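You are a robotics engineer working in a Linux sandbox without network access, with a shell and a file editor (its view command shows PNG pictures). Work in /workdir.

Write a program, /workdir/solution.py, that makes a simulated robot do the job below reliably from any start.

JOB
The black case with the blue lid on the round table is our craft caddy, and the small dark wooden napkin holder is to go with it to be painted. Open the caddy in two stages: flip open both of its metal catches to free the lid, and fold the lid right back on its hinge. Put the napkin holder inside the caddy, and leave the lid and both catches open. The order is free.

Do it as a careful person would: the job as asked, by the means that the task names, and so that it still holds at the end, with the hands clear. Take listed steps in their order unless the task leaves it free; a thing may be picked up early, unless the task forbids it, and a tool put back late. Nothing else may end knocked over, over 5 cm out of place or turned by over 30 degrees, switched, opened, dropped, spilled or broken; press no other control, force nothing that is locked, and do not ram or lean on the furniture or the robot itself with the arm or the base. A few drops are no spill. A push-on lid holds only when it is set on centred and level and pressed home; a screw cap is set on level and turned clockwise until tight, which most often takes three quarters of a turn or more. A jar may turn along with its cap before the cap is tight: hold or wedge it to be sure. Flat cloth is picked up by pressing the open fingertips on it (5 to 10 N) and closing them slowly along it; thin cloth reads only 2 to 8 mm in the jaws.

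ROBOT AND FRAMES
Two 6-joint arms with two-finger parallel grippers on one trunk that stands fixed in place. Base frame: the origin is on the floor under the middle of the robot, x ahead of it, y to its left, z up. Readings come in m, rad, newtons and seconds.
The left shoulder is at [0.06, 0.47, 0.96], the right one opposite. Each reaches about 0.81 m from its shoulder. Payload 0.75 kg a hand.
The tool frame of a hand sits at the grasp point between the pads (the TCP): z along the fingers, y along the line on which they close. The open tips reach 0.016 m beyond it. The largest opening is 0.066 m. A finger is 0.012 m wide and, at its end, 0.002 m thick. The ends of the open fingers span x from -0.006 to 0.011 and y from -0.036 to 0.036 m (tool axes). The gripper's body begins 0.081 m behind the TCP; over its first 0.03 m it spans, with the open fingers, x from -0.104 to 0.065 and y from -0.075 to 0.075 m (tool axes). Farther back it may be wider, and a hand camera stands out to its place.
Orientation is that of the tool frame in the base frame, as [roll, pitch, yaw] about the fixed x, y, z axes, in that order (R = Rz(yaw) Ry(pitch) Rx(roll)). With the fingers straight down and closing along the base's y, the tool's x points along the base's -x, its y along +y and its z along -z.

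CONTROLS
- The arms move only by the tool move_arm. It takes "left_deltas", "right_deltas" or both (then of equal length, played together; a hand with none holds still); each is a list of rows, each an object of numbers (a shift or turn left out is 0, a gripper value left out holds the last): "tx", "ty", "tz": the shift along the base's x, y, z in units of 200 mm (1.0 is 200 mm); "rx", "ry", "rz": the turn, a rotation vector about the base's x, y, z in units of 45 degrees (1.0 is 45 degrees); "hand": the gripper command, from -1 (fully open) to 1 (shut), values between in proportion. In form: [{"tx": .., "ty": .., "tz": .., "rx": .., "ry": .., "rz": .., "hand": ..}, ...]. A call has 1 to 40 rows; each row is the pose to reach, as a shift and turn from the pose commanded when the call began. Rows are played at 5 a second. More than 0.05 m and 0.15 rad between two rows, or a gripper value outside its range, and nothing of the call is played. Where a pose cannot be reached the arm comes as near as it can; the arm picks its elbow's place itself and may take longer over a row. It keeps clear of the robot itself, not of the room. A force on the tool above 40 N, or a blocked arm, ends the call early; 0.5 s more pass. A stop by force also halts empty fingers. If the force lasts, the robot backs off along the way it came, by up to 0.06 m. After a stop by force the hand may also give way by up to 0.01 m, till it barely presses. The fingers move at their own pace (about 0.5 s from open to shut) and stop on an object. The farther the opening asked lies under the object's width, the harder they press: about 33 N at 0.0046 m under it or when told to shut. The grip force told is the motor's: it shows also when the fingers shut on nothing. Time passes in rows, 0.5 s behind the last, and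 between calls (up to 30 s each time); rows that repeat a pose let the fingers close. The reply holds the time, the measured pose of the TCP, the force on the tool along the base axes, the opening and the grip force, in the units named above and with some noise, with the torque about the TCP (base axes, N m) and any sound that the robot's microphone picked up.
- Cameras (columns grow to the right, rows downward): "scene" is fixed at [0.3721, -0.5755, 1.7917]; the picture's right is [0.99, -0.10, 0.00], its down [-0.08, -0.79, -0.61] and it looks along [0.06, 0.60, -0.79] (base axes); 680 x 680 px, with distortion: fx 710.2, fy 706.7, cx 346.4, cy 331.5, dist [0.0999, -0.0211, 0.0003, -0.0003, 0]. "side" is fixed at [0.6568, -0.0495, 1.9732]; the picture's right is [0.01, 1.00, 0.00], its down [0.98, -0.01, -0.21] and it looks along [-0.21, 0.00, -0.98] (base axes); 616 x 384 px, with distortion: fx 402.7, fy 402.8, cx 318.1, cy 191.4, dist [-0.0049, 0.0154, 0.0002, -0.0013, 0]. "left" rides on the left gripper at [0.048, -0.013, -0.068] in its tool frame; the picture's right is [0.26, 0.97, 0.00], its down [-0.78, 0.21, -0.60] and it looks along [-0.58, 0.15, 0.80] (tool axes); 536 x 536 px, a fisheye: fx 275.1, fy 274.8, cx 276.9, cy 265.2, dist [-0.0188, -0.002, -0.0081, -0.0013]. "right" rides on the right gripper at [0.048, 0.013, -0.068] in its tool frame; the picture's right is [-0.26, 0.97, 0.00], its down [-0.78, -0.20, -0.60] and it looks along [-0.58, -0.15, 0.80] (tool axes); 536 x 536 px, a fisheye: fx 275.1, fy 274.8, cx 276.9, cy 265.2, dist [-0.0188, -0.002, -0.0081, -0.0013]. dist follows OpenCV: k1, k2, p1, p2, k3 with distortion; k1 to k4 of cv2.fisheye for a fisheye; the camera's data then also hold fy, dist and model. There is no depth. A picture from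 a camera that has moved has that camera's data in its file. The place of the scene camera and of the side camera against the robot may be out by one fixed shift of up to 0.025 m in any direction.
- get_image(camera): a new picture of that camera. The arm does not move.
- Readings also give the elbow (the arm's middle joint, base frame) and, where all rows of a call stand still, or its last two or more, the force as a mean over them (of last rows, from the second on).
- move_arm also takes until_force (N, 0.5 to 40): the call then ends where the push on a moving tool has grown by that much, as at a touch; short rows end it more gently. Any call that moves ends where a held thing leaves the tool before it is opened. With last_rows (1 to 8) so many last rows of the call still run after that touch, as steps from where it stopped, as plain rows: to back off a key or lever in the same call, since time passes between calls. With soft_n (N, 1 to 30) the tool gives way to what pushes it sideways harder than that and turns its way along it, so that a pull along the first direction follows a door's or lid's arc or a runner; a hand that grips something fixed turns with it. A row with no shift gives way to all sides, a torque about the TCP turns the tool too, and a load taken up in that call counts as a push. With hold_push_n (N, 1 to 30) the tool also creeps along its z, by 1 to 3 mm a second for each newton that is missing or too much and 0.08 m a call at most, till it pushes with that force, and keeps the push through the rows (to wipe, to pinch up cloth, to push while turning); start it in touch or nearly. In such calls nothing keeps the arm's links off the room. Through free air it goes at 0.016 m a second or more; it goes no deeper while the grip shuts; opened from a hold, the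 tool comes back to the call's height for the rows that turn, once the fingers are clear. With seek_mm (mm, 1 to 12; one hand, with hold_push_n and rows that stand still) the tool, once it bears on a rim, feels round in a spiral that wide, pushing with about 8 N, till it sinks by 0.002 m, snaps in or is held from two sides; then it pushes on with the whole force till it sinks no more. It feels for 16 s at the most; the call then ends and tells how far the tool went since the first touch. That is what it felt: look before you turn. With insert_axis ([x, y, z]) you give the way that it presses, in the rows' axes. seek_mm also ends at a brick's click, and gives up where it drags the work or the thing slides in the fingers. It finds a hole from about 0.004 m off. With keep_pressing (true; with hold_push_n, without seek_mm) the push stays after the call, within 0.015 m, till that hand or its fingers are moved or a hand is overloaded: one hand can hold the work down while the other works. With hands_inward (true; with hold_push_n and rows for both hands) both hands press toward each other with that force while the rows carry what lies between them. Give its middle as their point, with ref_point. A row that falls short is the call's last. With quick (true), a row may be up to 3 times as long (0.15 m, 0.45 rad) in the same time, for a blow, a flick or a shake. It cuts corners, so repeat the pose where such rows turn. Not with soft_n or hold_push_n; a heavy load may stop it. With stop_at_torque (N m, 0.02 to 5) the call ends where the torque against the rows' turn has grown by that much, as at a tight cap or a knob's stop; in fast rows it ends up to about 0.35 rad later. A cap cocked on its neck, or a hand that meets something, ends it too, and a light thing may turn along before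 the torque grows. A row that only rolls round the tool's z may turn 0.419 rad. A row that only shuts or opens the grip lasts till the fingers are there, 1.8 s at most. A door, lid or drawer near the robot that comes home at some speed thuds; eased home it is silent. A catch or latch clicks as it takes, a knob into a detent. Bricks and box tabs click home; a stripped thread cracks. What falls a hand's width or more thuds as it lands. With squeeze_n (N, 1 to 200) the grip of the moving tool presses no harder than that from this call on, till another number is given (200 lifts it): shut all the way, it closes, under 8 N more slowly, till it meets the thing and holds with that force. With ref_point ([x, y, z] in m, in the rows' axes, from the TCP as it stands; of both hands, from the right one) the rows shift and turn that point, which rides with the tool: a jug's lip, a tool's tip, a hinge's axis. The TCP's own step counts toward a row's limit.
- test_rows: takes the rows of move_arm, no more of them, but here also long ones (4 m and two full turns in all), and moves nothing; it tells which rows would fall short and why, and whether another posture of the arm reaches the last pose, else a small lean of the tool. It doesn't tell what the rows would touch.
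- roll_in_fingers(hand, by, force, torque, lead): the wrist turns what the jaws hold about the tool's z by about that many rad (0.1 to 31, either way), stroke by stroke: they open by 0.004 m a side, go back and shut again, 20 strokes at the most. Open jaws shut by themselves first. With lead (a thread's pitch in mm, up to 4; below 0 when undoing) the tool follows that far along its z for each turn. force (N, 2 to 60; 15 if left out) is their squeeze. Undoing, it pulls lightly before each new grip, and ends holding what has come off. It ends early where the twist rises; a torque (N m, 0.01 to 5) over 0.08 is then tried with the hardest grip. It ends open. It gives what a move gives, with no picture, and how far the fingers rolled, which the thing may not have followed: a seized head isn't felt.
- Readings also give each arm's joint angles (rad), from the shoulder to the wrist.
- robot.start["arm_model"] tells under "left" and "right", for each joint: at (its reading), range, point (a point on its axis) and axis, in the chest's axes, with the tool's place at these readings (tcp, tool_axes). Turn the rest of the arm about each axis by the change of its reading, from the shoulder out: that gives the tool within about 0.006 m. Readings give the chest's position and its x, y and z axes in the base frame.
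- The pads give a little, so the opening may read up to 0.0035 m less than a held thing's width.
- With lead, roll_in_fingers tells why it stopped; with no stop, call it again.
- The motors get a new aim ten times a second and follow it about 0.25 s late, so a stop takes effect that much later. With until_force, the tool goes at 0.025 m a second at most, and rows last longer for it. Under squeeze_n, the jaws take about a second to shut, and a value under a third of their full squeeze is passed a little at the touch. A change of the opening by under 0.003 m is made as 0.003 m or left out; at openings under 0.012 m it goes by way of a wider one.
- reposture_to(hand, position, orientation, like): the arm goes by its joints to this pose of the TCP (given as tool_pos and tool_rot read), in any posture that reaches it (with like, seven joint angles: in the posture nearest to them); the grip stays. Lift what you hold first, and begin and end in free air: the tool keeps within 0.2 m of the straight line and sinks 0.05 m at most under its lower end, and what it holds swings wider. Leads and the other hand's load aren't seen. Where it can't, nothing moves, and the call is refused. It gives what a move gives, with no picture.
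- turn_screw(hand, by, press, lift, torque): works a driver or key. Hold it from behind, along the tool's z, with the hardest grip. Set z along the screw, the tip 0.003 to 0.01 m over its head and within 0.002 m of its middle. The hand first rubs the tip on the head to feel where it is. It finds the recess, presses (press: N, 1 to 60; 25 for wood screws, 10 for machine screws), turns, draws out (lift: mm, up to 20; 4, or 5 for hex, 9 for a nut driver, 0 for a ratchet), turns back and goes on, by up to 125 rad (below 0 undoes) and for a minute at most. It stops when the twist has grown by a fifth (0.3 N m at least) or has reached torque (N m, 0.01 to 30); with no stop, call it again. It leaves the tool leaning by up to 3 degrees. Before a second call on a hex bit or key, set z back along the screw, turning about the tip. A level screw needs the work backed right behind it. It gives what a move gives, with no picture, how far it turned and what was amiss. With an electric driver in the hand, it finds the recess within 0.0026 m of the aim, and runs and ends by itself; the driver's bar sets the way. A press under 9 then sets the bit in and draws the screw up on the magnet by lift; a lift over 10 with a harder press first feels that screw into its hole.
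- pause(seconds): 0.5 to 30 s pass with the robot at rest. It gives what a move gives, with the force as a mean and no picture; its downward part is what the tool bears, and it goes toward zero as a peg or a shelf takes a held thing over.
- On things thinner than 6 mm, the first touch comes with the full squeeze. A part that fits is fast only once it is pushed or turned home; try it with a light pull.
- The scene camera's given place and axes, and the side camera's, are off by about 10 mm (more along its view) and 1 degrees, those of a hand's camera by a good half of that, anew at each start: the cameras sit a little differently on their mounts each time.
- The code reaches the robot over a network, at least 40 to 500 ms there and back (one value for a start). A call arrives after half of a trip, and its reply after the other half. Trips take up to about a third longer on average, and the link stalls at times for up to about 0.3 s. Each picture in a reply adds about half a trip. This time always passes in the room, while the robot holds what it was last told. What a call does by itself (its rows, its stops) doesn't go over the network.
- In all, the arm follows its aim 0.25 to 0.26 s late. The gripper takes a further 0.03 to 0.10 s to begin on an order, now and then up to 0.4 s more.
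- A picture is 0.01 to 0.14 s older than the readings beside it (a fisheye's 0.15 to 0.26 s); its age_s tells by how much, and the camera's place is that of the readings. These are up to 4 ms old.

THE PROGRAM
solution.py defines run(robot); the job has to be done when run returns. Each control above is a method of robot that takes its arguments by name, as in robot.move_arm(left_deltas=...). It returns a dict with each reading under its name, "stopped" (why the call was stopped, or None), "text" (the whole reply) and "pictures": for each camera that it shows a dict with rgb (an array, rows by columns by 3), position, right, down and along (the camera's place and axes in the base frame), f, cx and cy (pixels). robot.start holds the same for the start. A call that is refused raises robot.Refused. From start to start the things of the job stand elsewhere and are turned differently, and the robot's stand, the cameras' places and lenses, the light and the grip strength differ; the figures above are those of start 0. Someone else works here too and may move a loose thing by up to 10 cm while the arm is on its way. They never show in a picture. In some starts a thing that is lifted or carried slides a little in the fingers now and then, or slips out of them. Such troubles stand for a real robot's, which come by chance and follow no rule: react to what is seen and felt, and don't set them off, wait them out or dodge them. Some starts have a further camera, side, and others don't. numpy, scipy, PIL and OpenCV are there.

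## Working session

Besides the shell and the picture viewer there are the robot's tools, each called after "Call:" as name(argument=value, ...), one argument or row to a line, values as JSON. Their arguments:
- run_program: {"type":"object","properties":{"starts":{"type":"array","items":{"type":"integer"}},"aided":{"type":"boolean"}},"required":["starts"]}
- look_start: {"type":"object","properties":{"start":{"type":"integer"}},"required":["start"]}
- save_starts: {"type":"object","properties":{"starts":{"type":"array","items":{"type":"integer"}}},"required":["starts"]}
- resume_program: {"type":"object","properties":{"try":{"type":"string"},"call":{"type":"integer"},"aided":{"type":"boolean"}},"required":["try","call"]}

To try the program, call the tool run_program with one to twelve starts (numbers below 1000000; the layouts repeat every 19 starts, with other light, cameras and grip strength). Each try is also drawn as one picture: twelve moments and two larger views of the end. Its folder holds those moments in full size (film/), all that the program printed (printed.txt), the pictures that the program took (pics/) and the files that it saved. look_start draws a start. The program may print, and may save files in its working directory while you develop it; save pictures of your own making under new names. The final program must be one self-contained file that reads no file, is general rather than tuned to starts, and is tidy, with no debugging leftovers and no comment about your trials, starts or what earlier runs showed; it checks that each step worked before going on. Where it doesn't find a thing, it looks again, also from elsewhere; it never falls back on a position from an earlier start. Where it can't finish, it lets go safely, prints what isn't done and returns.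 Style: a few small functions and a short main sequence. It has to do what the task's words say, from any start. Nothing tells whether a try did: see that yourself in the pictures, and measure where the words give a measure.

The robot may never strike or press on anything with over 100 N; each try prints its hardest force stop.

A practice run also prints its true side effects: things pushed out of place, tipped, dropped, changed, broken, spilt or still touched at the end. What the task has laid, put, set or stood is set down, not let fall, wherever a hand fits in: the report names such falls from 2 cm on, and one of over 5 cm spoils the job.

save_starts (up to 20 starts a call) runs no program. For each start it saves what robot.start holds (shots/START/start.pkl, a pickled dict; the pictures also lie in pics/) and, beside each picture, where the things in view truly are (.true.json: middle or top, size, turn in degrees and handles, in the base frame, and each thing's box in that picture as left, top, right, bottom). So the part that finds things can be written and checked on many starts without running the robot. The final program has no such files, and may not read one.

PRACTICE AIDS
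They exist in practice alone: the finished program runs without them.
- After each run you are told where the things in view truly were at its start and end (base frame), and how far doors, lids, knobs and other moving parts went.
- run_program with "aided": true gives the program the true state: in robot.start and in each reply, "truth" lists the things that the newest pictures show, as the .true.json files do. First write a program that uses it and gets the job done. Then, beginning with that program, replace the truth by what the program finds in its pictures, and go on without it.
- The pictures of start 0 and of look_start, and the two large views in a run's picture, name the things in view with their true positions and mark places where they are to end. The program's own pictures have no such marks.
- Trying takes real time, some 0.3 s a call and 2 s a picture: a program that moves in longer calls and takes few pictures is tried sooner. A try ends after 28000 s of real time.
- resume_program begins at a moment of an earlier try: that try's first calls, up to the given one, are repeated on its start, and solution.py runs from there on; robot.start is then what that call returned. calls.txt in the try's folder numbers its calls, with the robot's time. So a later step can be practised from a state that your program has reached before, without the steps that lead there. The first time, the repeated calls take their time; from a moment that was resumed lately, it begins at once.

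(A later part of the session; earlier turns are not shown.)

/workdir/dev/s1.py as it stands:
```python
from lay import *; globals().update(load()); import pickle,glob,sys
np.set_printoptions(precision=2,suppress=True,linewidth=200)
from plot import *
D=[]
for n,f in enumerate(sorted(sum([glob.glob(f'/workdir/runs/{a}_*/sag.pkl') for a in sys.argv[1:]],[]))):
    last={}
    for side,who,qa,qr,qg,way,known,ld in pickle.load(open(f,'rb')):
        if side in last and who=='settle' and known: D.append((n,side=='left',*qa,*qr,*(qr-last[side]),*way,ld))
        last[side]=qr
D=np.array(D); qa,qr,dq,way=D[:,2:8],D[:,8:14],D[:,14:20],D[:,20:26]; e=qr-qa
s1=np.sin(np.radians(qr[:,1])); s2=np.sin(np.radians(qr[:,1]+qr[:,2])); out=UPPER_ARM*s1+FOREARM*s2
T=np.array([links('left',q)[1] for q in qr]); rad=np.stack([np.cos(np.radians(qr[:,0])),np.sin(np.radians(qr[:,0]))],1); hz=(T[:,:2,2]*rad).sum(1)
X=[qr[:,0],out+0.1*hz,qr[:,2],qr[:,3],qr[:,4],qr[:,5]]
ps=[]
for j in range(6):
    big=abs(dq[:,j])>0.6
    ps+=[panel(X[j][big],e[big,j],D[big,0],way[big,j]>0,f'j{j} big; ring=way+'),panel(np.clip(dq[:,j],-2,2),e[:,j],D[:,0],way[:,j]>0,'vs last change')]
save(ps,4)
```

```bash
cd /workdir; cat src/2_models.py; cat dev/wrap.py; cat dev/ed.py dev/lg.sh dev/mk.sh
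```

```text
# ---------------------------------------------------------------- shapes

BACKGROUND, DARK, METAL, BLUE, IGNORED = range(5)


class Solid:
    """A convex body of one kind of surface. It is looked at from the origin."""

    def __init__(self, points, kind):
        hull = ConvexHull(points)
        self.points, self.kind, self.faces = points, kind, hull.equations
        self.planes = np.unique(hull.equations.round(7), axis=0)
        self.edges = np.array([(i, j, *np.delete(hull.simplices[i], k)) for i, row in enumerate(hull.neighbors)
                               for k, j in enumerate(row) if i < j])

    def outline(self, gap):
        """Points gap (rad) apart on the silhouette, and its outward normals."""
        front = self.faces[:, 3] > 0
        edges = self.edges[front[self.edges[:, 0]] != front[self.edges[:, 1]]]
        a, b = self.points[edges[:, 2]], self.points[edges[:, 3]]
        normals = np.cross(a, b)
        size = norm(normals, axis=1)
        normals *= (np.sign(-normals @ self.points.mean(0)) / size)[:, None]
        count = np.maximum(1, np.round(size / norm(a, axis=1) / norm(b, axis=1) / gap)).astype(int)
        i = np.repeat(np.arange(len(count)), count)
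        t = (np.arange(len(i)) - (np.cumsum(count) - count)[i] + 0.5) / count[i]
        return a[i] + t[:, None] * (b - a)[i], normals[i]

    def depth(self, rays):
        slope = rays @ self.planes[:, :3].T + 1e-13
        t = -self.planes[:, 3] / slope
        near, far = np.where(slope < 0, t, 0).max(1), np.where(slope >= 0, t, np.inf).min(1)
        return np.where(near < far, near, np.inf)


def placed(T, solids, kind=None):
    moved = [copy.copy(s) for s in solids]
    for s in moved:
        s.points, s.faces, s.planes = apply(T, s.points), s.faces @ inv(T), s.planes @ inv(T)
        s.kind = s.kind if kind is None else kind
    return moved


def rounded(a, b, z, r=0.0135):
    return np.array([(i * (a - r + r * np.cos(t)), j * (b - r + r * np.sin(t)), z)
                     for i, j, t in grid((-1, 1), (-1, 1), np.linspace(0, np.pi / 2, 4))])


HINGE, PIVOT = np.array([0, 0.106, 0.124]), np.array([0, -0.112, 0.104])
FREE, FREED = 10.0, 22.0
FLOOR, RIM, LID_TOP, HOOK_EDGE = 0.004, 0.123, 0.179, -0.0846
CATCHES, CATCH_OPEN, LID_OPEN = (-0.112, 0.112), 95.0, 105.0

BODY = [Solid(np.vstack([rounded(0.1933, 0.0971, 0), rounded(0.1995, 0.1037, RIM)]), DARK)] + [
    Solid(grid((u - 0.024, u + 0.024), (-0.111, -0.1), (0.092, 0.138)), IGNORED) for u in CATCHES]
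LID = [Solid(np.vstack([rounded(0.2, 0.104, 0.124)] + [
           rounded(0.1836 + 0.0146 * np.cos(t), 0.0875 + 0.0146 * np.cos(t), 0.1645 + 0.0146 * np.sin(t))
           for t in np.linspace(0.1, np.pi / 2, 4)]), BLUE),
       Solid(grid((-0.034, 0.034), (-0.1102, -0.1), (0.127, 0.133)), BLUE),
       Solid(grid((-0.068, 0.068), (-0.0103, 0.0103), (0.188, 0.1946)), METAL)] + [
    Solid(np.vstack([grid([s * 0.068], (-0.0103, 0.0103), (0.188, 0.1946)),
                     grid((s * 0.076, s * 0.084), (-0.0103, 0.0103), [LID_TOP])]), METAL) for s in (-1, 1)]
CATCH = [Solid(grid((-0.0163, 0.0163), (-0.116, -0.112), (0.102, 0.1844)), METAL),
         Solid(grid((-0.0163, 0.0163), (-0.116, HOOK_EDGE), (0.1814, 0.1844)), METAL),
         Solid(grid((-0.0103, 0.0103), (-0.131, -0.116), (0.17, 0.176)), METAL)]
HOLDER = [Solid(grid((-0.05, 0.05), y, z), DARK) for y, z in
          [((-0.025, -0.0185), (0, 0.075)), ((0.0185, 0.025), (0, 0.075)), ((-0.025, 0.025), (0, 0.006))]]
HOLDER_BOUNDS = (-0.05, -0.025, 0), (0.05, 0.025, 0.075)
FINGER = [Solid(np.vstack([grid((-0.0006, 0.0093), (0, 0.002), [0.0153]),
                           grid((-0.0175, 0.02), (0.0044, 0.022), [-0.035])]), DARK),
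          Solid(grid((-0.024, 0.03), (0.004, 0.04), (-0.085, -0.031)), IGNORED)]


def lid_turn(angle):
    return spin(U, -np.asarray(angle, float), HINGE)


def catch_turn(u, angle):
    return shift(u * U) @ spin(U, float(angle), PIVOT)


def caddy_shape(catches, lid):
    return BODY + placed(lid_turn(lid), LID) + [s for u, a in catches.items() for s in placed(catch_turn(u, a), CATCH)]


def finger_shape(width):
    one = placed(shift(width / 2 * V), FINGER)
    return one + placed(np.diag([1.0, -1, 1, 1]), one)


# ---------------------------------------------------------------- vision

class Picture:
    """A camera picture, the camera's pose, and solids (in the camera's frame) that hide part of the view."""

    def __init__(self, data):
        self.lens, self.cover = data, []
        self.pose = pose(data["position"], Rotation.from_matrix(np.column_stack([data[k] for k in ("right", "down", "along")])))
        rgb = np.asarray(data["rgb"], np.float32)
        self.channels = {"blue": rgb[..., 2] - rgb[..., 0], "dark": -60 * np.log(rgb.max(-1) + 12)}

    def pixels(self, points):
        """Rows and columns of points given in the camera's frame."""
        lens, k = self.lens, self.lens["dist"]
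        x, y, z = np.moveaxis(points, -1, 0)
        if lens["model"] == "fisheye":
            r = np.hypot(x, y) + 1e-12
            t = np.arctan2(r, z)
            s = np.where(t < 1.07, t * np.polyval([*k[::-1], 1], t * t), 9) / r
            a, b = x * s, y * s
        else:
            x, y = x / z, y / z
            r = np.minimum(x * x + y * y, 1.5)
            s = 1 + r * (k[0] + r * (k[1] + r * k[4]))
            a, b = x * s + 2 * k[2] * x * y + k[3] * (r + 2 * x * x), y * s + k[2] * (r + 2 * y * y) + 2 * k[3] * x * y
        return [lens["fy"] * b + lens["cy"], lens["f"] * a + lens["cx"]]

    def sample(self, channel, points, blur=0):
        return map_coordinates(gaussian_filter(self.channels[channel], blur), self.pixels(points), order=1, cval=np.nan)

    def see(self, channel, points, blur=0):
        return self.sample(channel, apply(inv(self.pose), points), blur)

    def cast(self, solids, rays):
        """Which solid each ray meets first (-1: none), and its kind."""
        solids = solids + self.cover
        depths = np.array([s.depth(rays) for s in solids])
        first = np.where(np.isfinite(depths.min(0)), depths.argmin(0), -1)
        return first, np.array([s.kind for s in solids] + [BACKGROUND])[first]

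    def edges(self, solids, gap):
        """Visible edge points, normals one pixel long, and the sign of the contrast across them."""
        f = self.lens["f"]
        lines = [s.outline(gap / f) for s in solids]
        points, normals = (np.vstack(part) for part in zip(*lines))
        owner = np.repeat(np.arange(len(lines)), [len(line[0]) for line in lines])
        normals *= norm(points, axis=1)[:, None] / f
        first, kinds = self.cast(solids, np.vstack([points + k * normals for k in (-2.5, -0.3, 0.3, 3)]))
        deep, inner, outer, beyond = kinds.reshape(4, -1)
        clear = (first.reshape(4, -1)[1] == owner) & (deep == inner) & (outer == beyond) & (inner != outer)
        plain = (np.maximum(inner, outer) == BLUE) | ((inner == DARK) & (outer == BACKGROUND))
        keep = clear & plain & np.isfinite(self.sample("blue", points))
        return points[keep], normals[keep], np.sign(inner - outer)[keep]

    def search(self, channel, shape, T, moves, width):
        """T after that one of the moves which lays the shape's edges on the most contrast."""
        to_camera = inv(self.pose)
        points, normals, sign = self.edges(placed(to_camera @ T, shape), 10)
        inner, outer = (self.sample(channel, apply(to_camera @ moves @ self.pose, points + k * normals), width / 2)
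                        for k in (-width, width))
        return moves[np.nan_to_num(np.clip(sign * (inner - outer), -40, 40)).sum(1).argmax()] @ T

    def offsets(self, channel, solids, reach):
        """Edge points, their normals, how many pixels off the picture has each edge, and whether it has one."""
        points, normals, sign = self.edges(solids, 4)
        across = self.sample(channel, points[:, None] + np.arange(-reach - 3, reach + 4)[:, None] * normals[:, None])
        step = np.nan_to_num(sliding_window_view(across * sign[:, None], 7, 1) @ [0.2, 0.4, 0.4, 0, -0.4, -0.4, -0.2])
        peak = (np.minimum(step, 60 + 0.2 * step) * (1 - 0.5 * np.linspace(-1, 1, 2 * reach + 1)**2)).argmax(1)
        j = np.clip(peak, 1, 2 * reach - 1)
        a, b, c = (step[np.arange(len(j)), j + k] for k in (-1, 0, 1))
        return points, normals, j - reach + np.clip((a - c) / (2 * np.minimum(a + c - 2 * b, -1e-6)), -1, 1), (b > 14) & (peak == j)

    def fit(self, channel, shape, T, slack, centre=None, reaches=(20, 14, 9, 6, 4, 3)):
        """Lay the shape's edges on the picture's. slack: covariance of its turn and shift, in the frame centre.

        Returns the pose, and the share of its visible edges that were found."""
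        centre = T if centre is None else centre
        frame, prior, total = inv(centre) @ self.pose, inv(slack), np.zeros(6)
        for reach in reaches:
            points, normals, off, found = self.offsets(channel, placed(inv(self.pose) @ T, shape), reach)
            n = normals @ frame[:3, :3].T / (normals**2).sum(1)[:, None]
            J, off, x = np.hstack([np.cross(apply(frame, points), n), n])[found], off[found], np.zeros(6)
            for scale in np.maximum(0.7, 0.7 * reach * 0.6 ** np.arange(8)):
                weight = 0.2 / scale**2 / (1 + ((off - J @ x) / scale)**2)**2
                x = np.linalg.solve(J.T @ (weight[:, None] * J) + prior, J.T @ (weight * off) - prior @ total)
            total += x
            T = centre @ pose(x[3:], Rotation.from_rotvec(x[:3])) @ inv(centre) @ T
        return T, (np.abs(off - J @ x) < 1.3).sum() / (len(points) + 12)

    def likeliest(self, T, shapes, points):
        """Index of the shape that best tells which of the points (in T's frame) look blue."""
        T = inv(self.pose) @ T
        rays = apply(T, points)
        blue = self.sample("blue", rays)
        kinds = np.array([self.cast(placed(T, shape), rays)[1] for shape in shapes])
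        vote = np.nan_to_num(np.clip(blue / np.nanpercentile(np.r_[blue, [60]], 90) - 0.45, -0.3, 0.3))
        return ((kinds == BLUE) @ vote).argmax()


ON_TABLE = spread(1e-4, 1e-4, 0.2, 0.05, 0.05, 1e-4)
SEEN_FROM_HAND = spread(0.04, 0.04, 0.2, 0.03, 0.03, 0.01)


def slides(reach, step, turns=(0,), centre=(0, 0, 0)):
    """Moves over the table."""
    g = grid(*[np.arange(-reach, reach + 1e-6, step)] * 2, turns)
    return shift(g * [1, 1, 0]) @ spin(UP, g[:, 2], centre)


def find_caddy(picture):
    """Pose and match of the shut caddy, from the largest blue oblong at the height of its lid."""
    cells = grid(np.arange(0.1, 1.1, 0.008), np.arange(-0.7, 0.7, 0.008), [TABLE + 0.17]).reshape(125, -1, 3)
    blue = np.nan_to_num(np.clip(picture.see("blue", cells), 0, 40)).astype(np.float32)
    around = grid(range(-32, 33), range(-32, 33), [0]) * 0.008
    guesses = []
    for yaw in range(0, 180, 5):
        inside = (np.abs(apply(spin(UP, -yaw), around)) < (0.2, 0.104, 1)).all(1)
        score = cv2.filter2D(blue, -1, (inside / inside.sum()).reshape(65, 65), borderType=cv2.BORDER_CONSTANT)
        guesses.append((score.max(), yaw, cells.reshape(-1, 3)[score.argmax()]))
    _, yaw, middle = max(guesses, key=lambda g: g[0])
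    shape, fits = caddy_shape(dict.fromkeys(CATCHES, 0), 0), []
    for T in level(shift(middle)) @ spin(UP, [yaw, yaw + 180]):
        T = picture.search("blue", shape, T, slides(0.04, 0.008, (-8, -4, 0, 4, 8), middle), 6)
        fits.append(picture.fit("blue", shape, T, spread(0.02, 0.02, 0.1, 0.03, 0.03, 0.02)))
    return max(fits, key=lambda f: f[1])


def find_holder(picture, caddy, slack):
    """Pose and match of the likeliest napkin holder: a dark shape with brighter table round it."""
    spots = grid(np.arange(0.3, 0.9, 0.008), np.arange(-0.6, 0.62, 0.008), [TABLE])
    spots = spots[(np.abs(apply(inv(caddy), spots)) > (0.21, 0.115, 1)).any(1)]
    table = np.nanpercentile(picture.see("dark", spots), 35)
    spots = spots[picture.see("dark", spots + 0.02 * UP, 1) > table + 30]
    poses = (shift(spots)[:, None] @ spin(UP, np.arange(0, 180, 15))).reshape(-1, 4, 4)
    inner = grid(np.linspace(-0.042, 0.042, 4), (-0.02, 0.02), (0.008, 0.038, 0.066))
    outer = np.vstack([grid(np.linspace(-0.05, 0.05, 4), (-0.036, 0.036), (0, 0.08)), grid((-0.061, 0.061), (-0.02, 0.02), (0, 0.08))])
    inside, outside = (np.clip(np.nan_to_num(picture.see("dark", apply(poses, p), 1) - table, nan=30), 15, 55) for p in (inner, outer))
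    score = 2 * inside.mean(1) - outside.mean(1)
    fits = [(None, 0)]
    while len(fits) < 7 and len(score):
        T = poses[score.argmax()]
        T, match = picture.fit("dark", HOLDER, T, slack, reaches=(8, 6, 4, 3))
        fits.append((T, match * np.mean(picture.see("dark", apply(T, inner)) > table + 30)))
        others = norm(poses[:, :3, 3] - poses[score.argmax(), :3, 3], axis=1) > 0.012
        poses, score = poses[others], score[others]
    return max(fits, key=lambda f: f[1])


def find_nearby(picture, shape, T, slack, heights=(0,)):
    """Pose and match of a dark shape that is expected near T."""
    moves = shift(np.outer(heights, UP))[:, None] @ slides(0.028, 0.004, (-10, -5, 0, 5, 10), T[:3, 3])
    return picture.fit("dark", shape, picture.search("dark", shape, T, moves.reshape(-1, 4, 4), 6), slack, reaches=(12, 8, 6, 4, 3))


def find_clutter(picture):
    """Middles of small blue things, such as reels, that stand free on the table."""
    cells = grid(np.linspace(0.36, 0.8, 111), np.arange(-0.66, 0.5, 0.004), [TABLE + 0.02]).reshape(111, -1, 3)
    labels, count = label(picture.see("blue", cells) > 40)
    blobs = [cells[labels == k + 1] for k in range(count)]
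    return [blob.mean(0) for blob in blobs if 8 < len(blob) < 200
            and (picture.cast([], apply(inv(picture.pose), blob))[0] < 0).all()]


# ======== DEV WRAPPER
import builtins, time, pickle, traceback, functools, inspect
np.set_printoptions(precision=1, suppress=True, linewidth=200)
_S = {'n': 0, 'truth': {}, 'table': None, 'calls': 0}
def log(*a):
    with open('log.txt', 'a') as f: builtins.print(*a, file=f)
def print(*a):
    builtins.print(*a); log('PRINT', *a)
def _note(r):
    _S['calls'] += 1
    for x in r.get('truth') or []: _S['truth'][x['name']] = x
def _state():
    T = _S['truth']
    if not T: return ''
    return 'TRUE ' + ' '.join(f"{T[k]['now']:.0f}" for k in sorted(T) if 'tool box' in k and 'now' in T[k]) + ''.join(
        f" {k[:3]}{T[k].get('centre')}{T[k].get('yaw', T[k].get('turn', ''))}/{T[k].get('tilt')}" for k in ('tool box', 'napkin holder') if k in T)
def _p(T):
    return 'None' if T is None else f"({T[0,3]:.3f},{T[1,3]:.3f},{np.degrees(np.arctan2(T[1,0],T[0,0])):.0f})"
class _Robot:
    def __init__(s, r): s.r = r; s.start = r.start; s.Refused = r.Refused; _note(r.start)
    def __getattr__(s, k):
        def call(**kw):
            r = getattr(s.r, k)(**kw); _note(r)
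            if k != 'get_image':
                for l in r['text'].split('\n'):
                    if not l.startswith(('time', 'left', 'right', 'chest', 'stops so', 'stopped in')): log('     >', l[:200])
            return r
        return call
def _wrap(owner, name, after):
    f = owner[name] if isinstance(owner, dict) else getattr(owner, name)
    @functools.wraps(f)
    def g(*a, **k):
        r = f(*a, **k); after(r, *a, **k); return r
    if isinstance(owner, dict): owner[name] = g
    else: setattr(owner, name, g)
def _before(name):
    f = globals()[name]
    @functools.wraps(f)
    def g(*a, **k):
        log(f"== {name} #{_S['calls']-1}", *[x for x in a if isinstance(x, (int, float))]); return f(*a, **k)
    globals()[name] = g
def _tip(arm):
    t = _S['table']
    return '' if t is None or t.caddy is None else (1000 * apply(inv(t.caddy) @ arm.tool(), TIP)).round().astype(int)
def _played(r, arm, aims, op):
    log(f"  .{arm.side[0]} #{_S['calls']-1} n{len(aims)} tip{_tip(arm)} F{np.round(arm.reply[arm.side + '_ft_force']).astype(int)} w{1000*arm.width():.1f} d{joints(arm.side, arm.reading())[1]:.3f}", (r or '').replace('the force on the tool passed its limit', 'F')[:50])
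_wrap(Arm, 'play', _played)
_wrap(Arm, 'move', lambda r, arm, path, *a, **k: log('    ~err', (1000 * difference(arm.tool(), path[-1])[3:]).round().astype(int), *arm.extra_sag))
_wrap(Arm, 'press', lambda r, arm, T, f: log(f"  pressed {f} above {1000*arm.above(T):.1f} tip{_tip(arm)} F{np.round(arm.reply[arm.side + '_ft_force']).astype(int)};"))
_wrap(Arm, 'renew_aim', lambda r, arm: log('    ~renew', (1000 * difference(arm.reading(), arm.aim)[3:]).round().astype(int)))
_wrap(Arm, 'find_eye', lambda r, arm, p: log('  eye', arm.side, 1000 * (arm.eye - inv(p.pose) @ arm.reading())[:3, 3], f"m{_S['fit'][3][1]:.2f}"))
def _fitted(r, pic, channel, shape, T, slack, *a, **k): _S['fit'] = (pic, channel, shape, r); _S['pose'] = pic.pose
_wrap(Picture, 'fit', _fitted)
def _overlay(tag, pic, channel, shape, T):
    im = np.ascontiguousarray(np.asarray(pic.lens['rgb'])[..., ::-1])
    X, N, off, ok = pic.offsets(channel, placed(inv(pic.pose) @ T, shape), 3)
    for y, x, o, good in zip(*pic.pixels(X), off, ok):
        cv2.circle(im, (int(round(x)), int(round(y))), 1, (0, 255, 0) if good and abs(o) < 1.3 else (0, 255, 255) if good else (0, 0, 255), -1)
    cv2.imwrite(f"ov{_S['calls']-1:03d}_{tag}.jpg", im)
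def _registered(pic, t, arm, *a):
    log(f"  register {arm.side[0]} #{_S['calls']-1} m{_S['fit'][3][1]:.2f} off{1000*arm.offset} z{arm.zeros}")
    _overlay('reg', pic, 'blue', t.shape(), t.caddy)
_wrap(Table, 'register', _registered)
_wrap(Table, 'survey', lambda r, t: log('  survey', _p(t.caddy), list(t.cameras), [(1000 * p[:2]).round() for p in t.clutter], _state()))
_wrap(Table, 'track', lambda r, t: log(f"  track m{_S['fit'][3][1]:.2f}", _p(t.caddy), f'away {1000*norm((t.caddy-t.home)[:3,3]):.0f}', _state()))
_wrap(Table, 'read_catch', lambda r, t, *a: log('  catches', list(t.catches.values())))
_wrap(Table, 'read_lid', lambda r, t: log('  lid', t.lid, _state()))
def _spotted(r, pic, *a):
    log(f"  holder m{r[1]:.2f}", _p(r[0]), '' if r[0] is None else f'z{r[0][2,3]:.3f}', _state())
    if r[0] is not None: _overlay('hold', pic, 'dark', HOLDER, r[0])
_wrap(globals(), 'find_holder', _spotted)
def _nearby(r, pic, shape, T, *a):
    log(f"  nearby #{_S['calls']-1} m{r[1]:.2f}", 1000 * (inv(T) @ r[0])[:3, 3], np.degrees(rotvec(inv(T) @ r[0])), _state())
    _overlay('near', pic, 'dark', shape, r[0])
_wrap(globals(), 'find_nearby', _nearby)
_wrap(Table, '__init__', lambda r, t, *a: _S.update(table=t))
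_approach = Table.approach
def _approach2(t, plan, what):
    log(f'  plan {what} {plan.side} cost {plan.cost:.1f} z', np.array2string((inv(t.caddy) @ plan.path[2])[:3, 2], precision=2), f'd{joints(plan.side, plan.path)[1].max():.3f}')
    return _approach(t, plan, what)
Table.approach = _approach2
_wrap(globals(), 'plan_pick', lambda r, *a: log('  pick', f'{r[0]:.1f}', r[1], None if r[2] is None else GRIPS[r[2]]))
for _n in 'slide_caddy release_catch fold_catch open_lid swing_by_lip swing_by_handle pick_holder hand_over set_down'.split(): _before(_n)
def _routed(way, side, start, goal, blocks, hand):
    g = np.minimum(distance(apply(way, hand), blocks).min(-1), arm_gap(side, way, blocks))
    log(f'    ~route {side[0]} legs {len(way)//10} gap min {1000*g.min():.0f} ends {1000*g[0]:.0f} {1000*g[-1]:.0f}')
_wrap(globals(), 'route', _routed)
_SAG = []
def _sagged(r, arm, path, *a, **k):
    _SAG.append((arm.side, inspect.stack()[2].function, joints(arm.side, arm.aim)[0], joints(arm.side, arm.reading())[0], arm.angles_for(path[-1]) - arm.zeros, arm.way.copy(), arm.aim_known, arm.load is not None))
    pickle.dump(_SAG, open('sag.pkl', 'wb'))
_wrap(Arm, 'move', _sagged)
_run = run
def run(robot):
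    t0 = time.process_time()
    try: _run(_Robot(robot))
    except Exception: log(traceback.format_exc()); raise
    finally: log('END', _state(), f'cpu {time.process_time()-t0:.0f}s')
def rep(f,a,b):
    f='/workdir/src/'+f if '/' not in f else f
    s=open(f).read(); assert s.count(a)==1,(f,a,s.count(a)); open(f,'w').write(s.replace(a,b))
def cut(f,a,b,new):
    f='/workdir/src/'+f if '/' not in f else f
    s=open(f).read(); assert s.count(a)==1,(f,a,s.count(a)); i=s.index(a); j=s.index(b,i+1) if b else len(s); open(f,'w').write(s[:i]+new+s[j:])
#!/bin/bash
# lg.sh folder [mid|all]
if [ "$2" = all ]; then cat $1/log.txt; elif [ "$2" = mid ]; then grep -v "    ~" $1/log.txt; else grep -vE "^ +(~|\.[lr] .*[0-9] ?$|eye)" $1/log.txt; fi | sed -E 's/ +/ /g' | cut -c1-170
#!/bin/bash
cd /workdir; cat src/[0-9]*.py > solution.py; [ "$1" = final ] || cat dev/wrap.py >> solution.py; python -c "import solution"
```

```bash
cd /workdir; cat dev/p5.py dev/lay.py; ls dev runs | head -100
```

```text
# offline: which slides would be chosen
from lay import *; G=load(); globals().update(G); import sys,time
from multiprocessing import Pool
P=lambda t:shift([t[0],t[1],TABLE])@spin(UP,float(t[2]))
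REEL={0:(.5,-.522),1:(.6,-.3),2:(.5,-.378),3:(.63,-.44),4:(.457,-.4),5:(.464,-.4),6:(.55,-.484),7:(.59,-.58),8:(.55,-.471),9:(.546,-.5),10:(.468,-.3),11:(.5,-.469),12:(.461,-.4),13:(.5,-.325),14:(.5,-.369),15:(.5,-.564),16:(.5,-.415),17:(.5,-.429),18:(.5,-.429)}
class Fake(Scene):
    def free_sides(self): return list(SHOULDER)
def one(s):
    t=Fake(); t.caddy=t.home=P(LAY[s][0]); t.holder=P(LAY[s][1]); t.clutter=[np.array([*REEL[s],.85])]; o=[f'{s:2}']; t0=time.time()
    def slide(t,target): o.append(f'slide{(1000*(target-t.home)[:2,3]).round().astype(int)}t{np.degrees(rotvec(target@inv(t.home))[2]):.0f}c{crowding(t,target):.1f}s{plan_slide(t,target).cost:.1f}'); t.caddy=target
    G['slide_caddy']=slide
    for u in sorted(CATCHES,key=lambda u:-apply(t.caddy,u*U)[0]):
        make_reachable(t,partial(catch_cost,u),t.caddy,np.arange(0.025,0.16,0.025),[0])
        o.append('/'.join(f'{p.cost:.1f}{p.side[0]}' for p in (plan_release(t,u),plan_fold(t,u)))); t.catches[u]=CATCH_OPEN
    make_reachable(t,lid_cost,t.home,[0.026],[0,-14,14])
    l=lid_first_cost(t,np.inf); e=holder_first_cost(t,l)[0]; p,f=plan_lid(t,SHOULDER); o.append(f'late{l:.1f} early{e:.1f} {f.__name__[9:]}{p.cost:.1f}{p.side[0]}')
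    t.lid=LID_OPEN if l<=e else 0.0; c,sd,g=plan_pick(t,SHOULDER); o.append(f'pick{c:.1f}{sd} {time.time()-t0:.0f}s')
    return ' '.join(o)
print('\n'.join(Pool(2).map(one,[int(a) for a in sys.argv[1:]] or LAY,1)))
import numpy as np
LAY={0:((.515,-.152,-15),(.511,.102,-57)),1:((.527,-.061,-9),(.563,.248,-100)),2:((.496,-.01,-159),(.516,.269,-104)),3:((.637,-.144,-12),(.549,.182,-88)),4:((.528,-.177,-30),(.506,.264,-47)),5:((.519,.055,-176),(.48,.302,37)),6:((.649,-.195,-41),(.544,.286,60)),7:((.619,-.299,-170),(.569,.132,-155)),8:((.641,-.141,-115),(.617,.196,-10)),9:((.505,-.287,166),(.528,.26,-69)),10:((.558,-.055,2),(.529,.391,-44)),11:((.522,-.105,-136),(.541,.234,-49)),12:((.5,-.016,-101),(.484,.289,15)),13:((.539,.019,-56),(.569,.329,118)),14:((.492,.087,7),(.573,.325,-168)),15:((.638,-.226,-87),(.423,.143,110)),16:((.494,-.163,-178),(.548,.33,4)),17:((.589,.017,-172),(.491,.253,178)),18:((.612,-.103,-138),(.475,.3,103))}
def load(*names):
    import glob
    g={}; exec(''.join(open(f).read() for f in sorted(glob.glob('/workdir/src/[0-9]*.py'))),g); return g
dev:
an4.py
ba.py
ba2.py
c1.py
ch.py
e1.py
e10.py
e2.py
e3.py
e4.py
e5.py
e6.py
e7.py
e8.py
e9.py
ed.py
g1.py
lay.py
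lg.sh
lib0.py
lib1.py
mk.sh
mont.py
p1.py
p2.py
p3.py
p4.py
p5.py
p6.py
plot.py
q.pkl
q1.py
r1.py
s1.py
s2.py
s3.py
t1.py
t2.py
trk0.py
v1.py
v2.py
v3.py
vis0.py
wrap.py
x1.py
x2.py

runs:
002_start10
003_start10
004_start10
005_start10
006_start4
007_start4
008_start4
009_start0
009_start1
009_start10
009_start12
009_start13
009_start14
009_start15
009_start16
009_start2
009_start3
009_start4
009_start5
010_start0
010_start1
010_start10
010_start12
010_start3
010_start4
011_start4
012_start0
012_start15
012_start4
012_start8
012_start9
013_start0
014_start0
014_start12
015_start0
015_start3
015_start7
015_start9
016_start14
016_start18
016_start2
016_start3
016_start7
016_start9
017_start2
017_start3
017_start9
018_start6
019_start7
020_start14
020_start18
```

```bash
cd /workdir; ls runs | tail -12; grep -rh "out of reach" runs/02[1-4]* --include=*.txt | cut -c1-420 | head -8; cat dev/s3.py; cat dev/x2.py | head -80
```

```text
020_start18
020_start2
020_start3
020_start7
020_start9
021_start14
021_start2
021_start3
021_start9
022_start2
023_start2
024_start2
PRINT Setback: the napkin holder is out of reach.
PRINT Setback: the napkin holder is out of reach.
PRINT Setback: the napkin holder is out of reach.
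PRINT Setback: the napkin holder is out of reach.
PRINT Setback: the napkin holder is out of reach.
PRINT Setback: the napkin holder is out of reach.
Setback: the napkin holder is out of reach.
Setback: the napkin holder is out of reach.
exec(open('s1.py').read().split('ps=[]')[0])
from scipy.optimize import least_squares
ok=(abs(e[:,3])<1.3)&(abs(e[:,4])<1.3)&(abs(e[:,5])<1)&(abs(e[:,0])<0.6)
def drop(q):
    z=np.array([apply(T,-0.09*UP)[2] for T in links('left',q+np.eye(7,6,-1))[1]]); return -(z[1:]-z[0])*57.3
L=np.array([drop(q) for q in qr])
for j in range(6):
    m=ok&(abs(dq[:,j])>0.6)&(abs(way[:,j])==1); w=way[m,j]; l=L[m,j]
    for A,name in ((np.c_[l,w],'l w'),(np.c_[l,w,w*abs(l)],'l w w|l|'),(np.c_[l,w,w*abs(l),w*0+1],'+1')):
        s=least_squares(lambda x:A@x-e[m,j],np.zeros(A.shape[1]),loss='soft_l1',f_scale=0.1)
        print(j,name,m.sum(),s.x,f'{1.48*np.median(abs(s.fun)):.2f}')

def open_catches(table, attempt):
    side = 'right'
    for roll in (0, 180):
      for tilt in (11, 4):
        for lean in (0, 24, 32, 38, 44, 50):
            R = spin(U, -float(tilt)) @ spin(V, float(lean)) @ DOWN @ spin(UP, float(roll))
            P = apply(R, CLOSED_TIP); x, y, low = P[P[:, 2].argmin()]
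            on = table.caddy @ shift([0.14 - x, -0.04 - y, LID_TOP - low]) @ R
            near = shift(0.02 * UP) @ on
            gap = distance(apply(on, hand_points(0.03, 0.03)), table.blocks()).min()
            if strain(side, on[None]) > 99: log('skip', roll, tilt, lean); continue
            arm = table.bring(side, shift(0.05 * UP) @ on, WIDE if lean == 0 else 0)
            if lean == 0: table.register(arm)
            arm.settle([near], 0, within=0.004)
            arm.move([shift(-0.015 * UP) @ on], step=0.01)
            a = apply(inv(table.caddy) @ arm.tool(), TIP); f = arm.reply[side + '_ft_force'][2]
            arm.grip(0.03, rows=4)
            b = apply(inv(table.caddy) @ arm.tool(), TIP)
            log('RES', roll, tilt, lean, f'gap {1000*gap:.0f} z {1000*(a[2]-apply(inv(table.caddy) @ on, TIP)[2]):.1f} fz {f:.0f}', 1000 * (b - a))
            arm.move([shift(0.04 * UP) @ on])
        table.track(touched=True)
    raise SystemExit
def run(robot):
    try: _run(_Robot(robot))
    except SystemExit: pass
```

```bash
cd /workdir; grep -rh "reach" runs/02[2-4]*/ --include=*.txt | cut -c1-420 | head -8; ls runs/024_start2; grep -rh "reach" runs/0*/calls.txt | cut -c1-300 | head
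```

```text
right hand out of reach, approached as far as the arm can: row 1 (row 1: the arm can't take that pose from this posture; short by 0.0 m and 0.07 rad)
None every row is in reach
None every row is in reach
None time: 120.6 | right_tool_pos: [0.3399, 0.0453, 1.0266] | right_tool_rot: [-2.876, -0.588, 0.365] | right_ft_force: [2.9, 5.3, 2.7] | right_width: 0.0078 | right_joint angles: [1.136, 0.407, 0.0, 1.248, -0.243, 0.888, -2.354] | right hand out of reach, approached as far as the arm can: row 1 (row 1: the arm can't take that pose from this posture; short by 0.0 m and 0.07 rad) | right joints allow a turn about the 
calls.txt
film
film.png
printed.txt
solution.py
```

```bash
cd /workdir; tail -32 runs/024_start2/solution.py; cat runs/024_start2/printed.txt | cut -c1-200 | tail -30
```

```text
import numpy as np
def show(r): print(r.get("stopped"), " | ".join(l for l in r["text"].split("\n") if not l.startswith(("left_", "chest", "right_elbow", "right_ft_t", "right_mean", "right_joint", "right joints"))))
def run(robot):
    for o in (0.008, 0.014, 0.02, 0.03):
        show(robot.move_arm(right_deltas=[dict(tz=-0.005, hand=float(1 - 2 * o / 0.066))]))
    show(robot.move_arm(right_deltas=[dict(tz=-0.002 * (i + 1), hand=float(1 - 2 * o / 0.066)) for i, o in enumerate((0.04, 0.05, 0.055))]))
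None time: 119.1 | right_tool_pos: [0.3401, 0.0451, 1.0263] | right_tool_rot: [-2.873, -0.59, 0.359] | right_ft_force: [-2.0, -0.1, 17.4] | right_width: 0.0078 | right_grip_force: 0.1
None time: 121.3 | right_tool_pos: [0.3409, 0.045, 1.0266] | right_tool_rot: [-2.874, -0.592, 0.36] | right_ft_force: [1.1, 1.9, 19.4] | right_width: 0.0117 | right_grip_force: 0.1
None time: 122.1 | right_tool_pos: [0.3394, 0.0469, 1.0274] | right_tool_rot: [-2.869, -0.597, 0.359] | right_ft_force: [2.8, 6.4, 20.4] | right_width: 0.0185 | right_grip_force: 0.0
None time: 123.0 | right_tool_pos: [0.337, 0.0495, 1.0289] | right_tool_rot: [-2.857, -0.6, 0.363] | right_ft_force: [2.3, 11.9, 22.8] | right_width: 0.0291 | right_grip_force: 0.1
None time: 124.6 | right_tool_pos: [0.3318, 0.0537, 1.0313] | right_tool_rot: [-2.854, -0.609, 0.38] | right_ft_force: [-5.3, -1.1, 14.8] | right_width: 0.0533 | right_grip_force: 0.1
```

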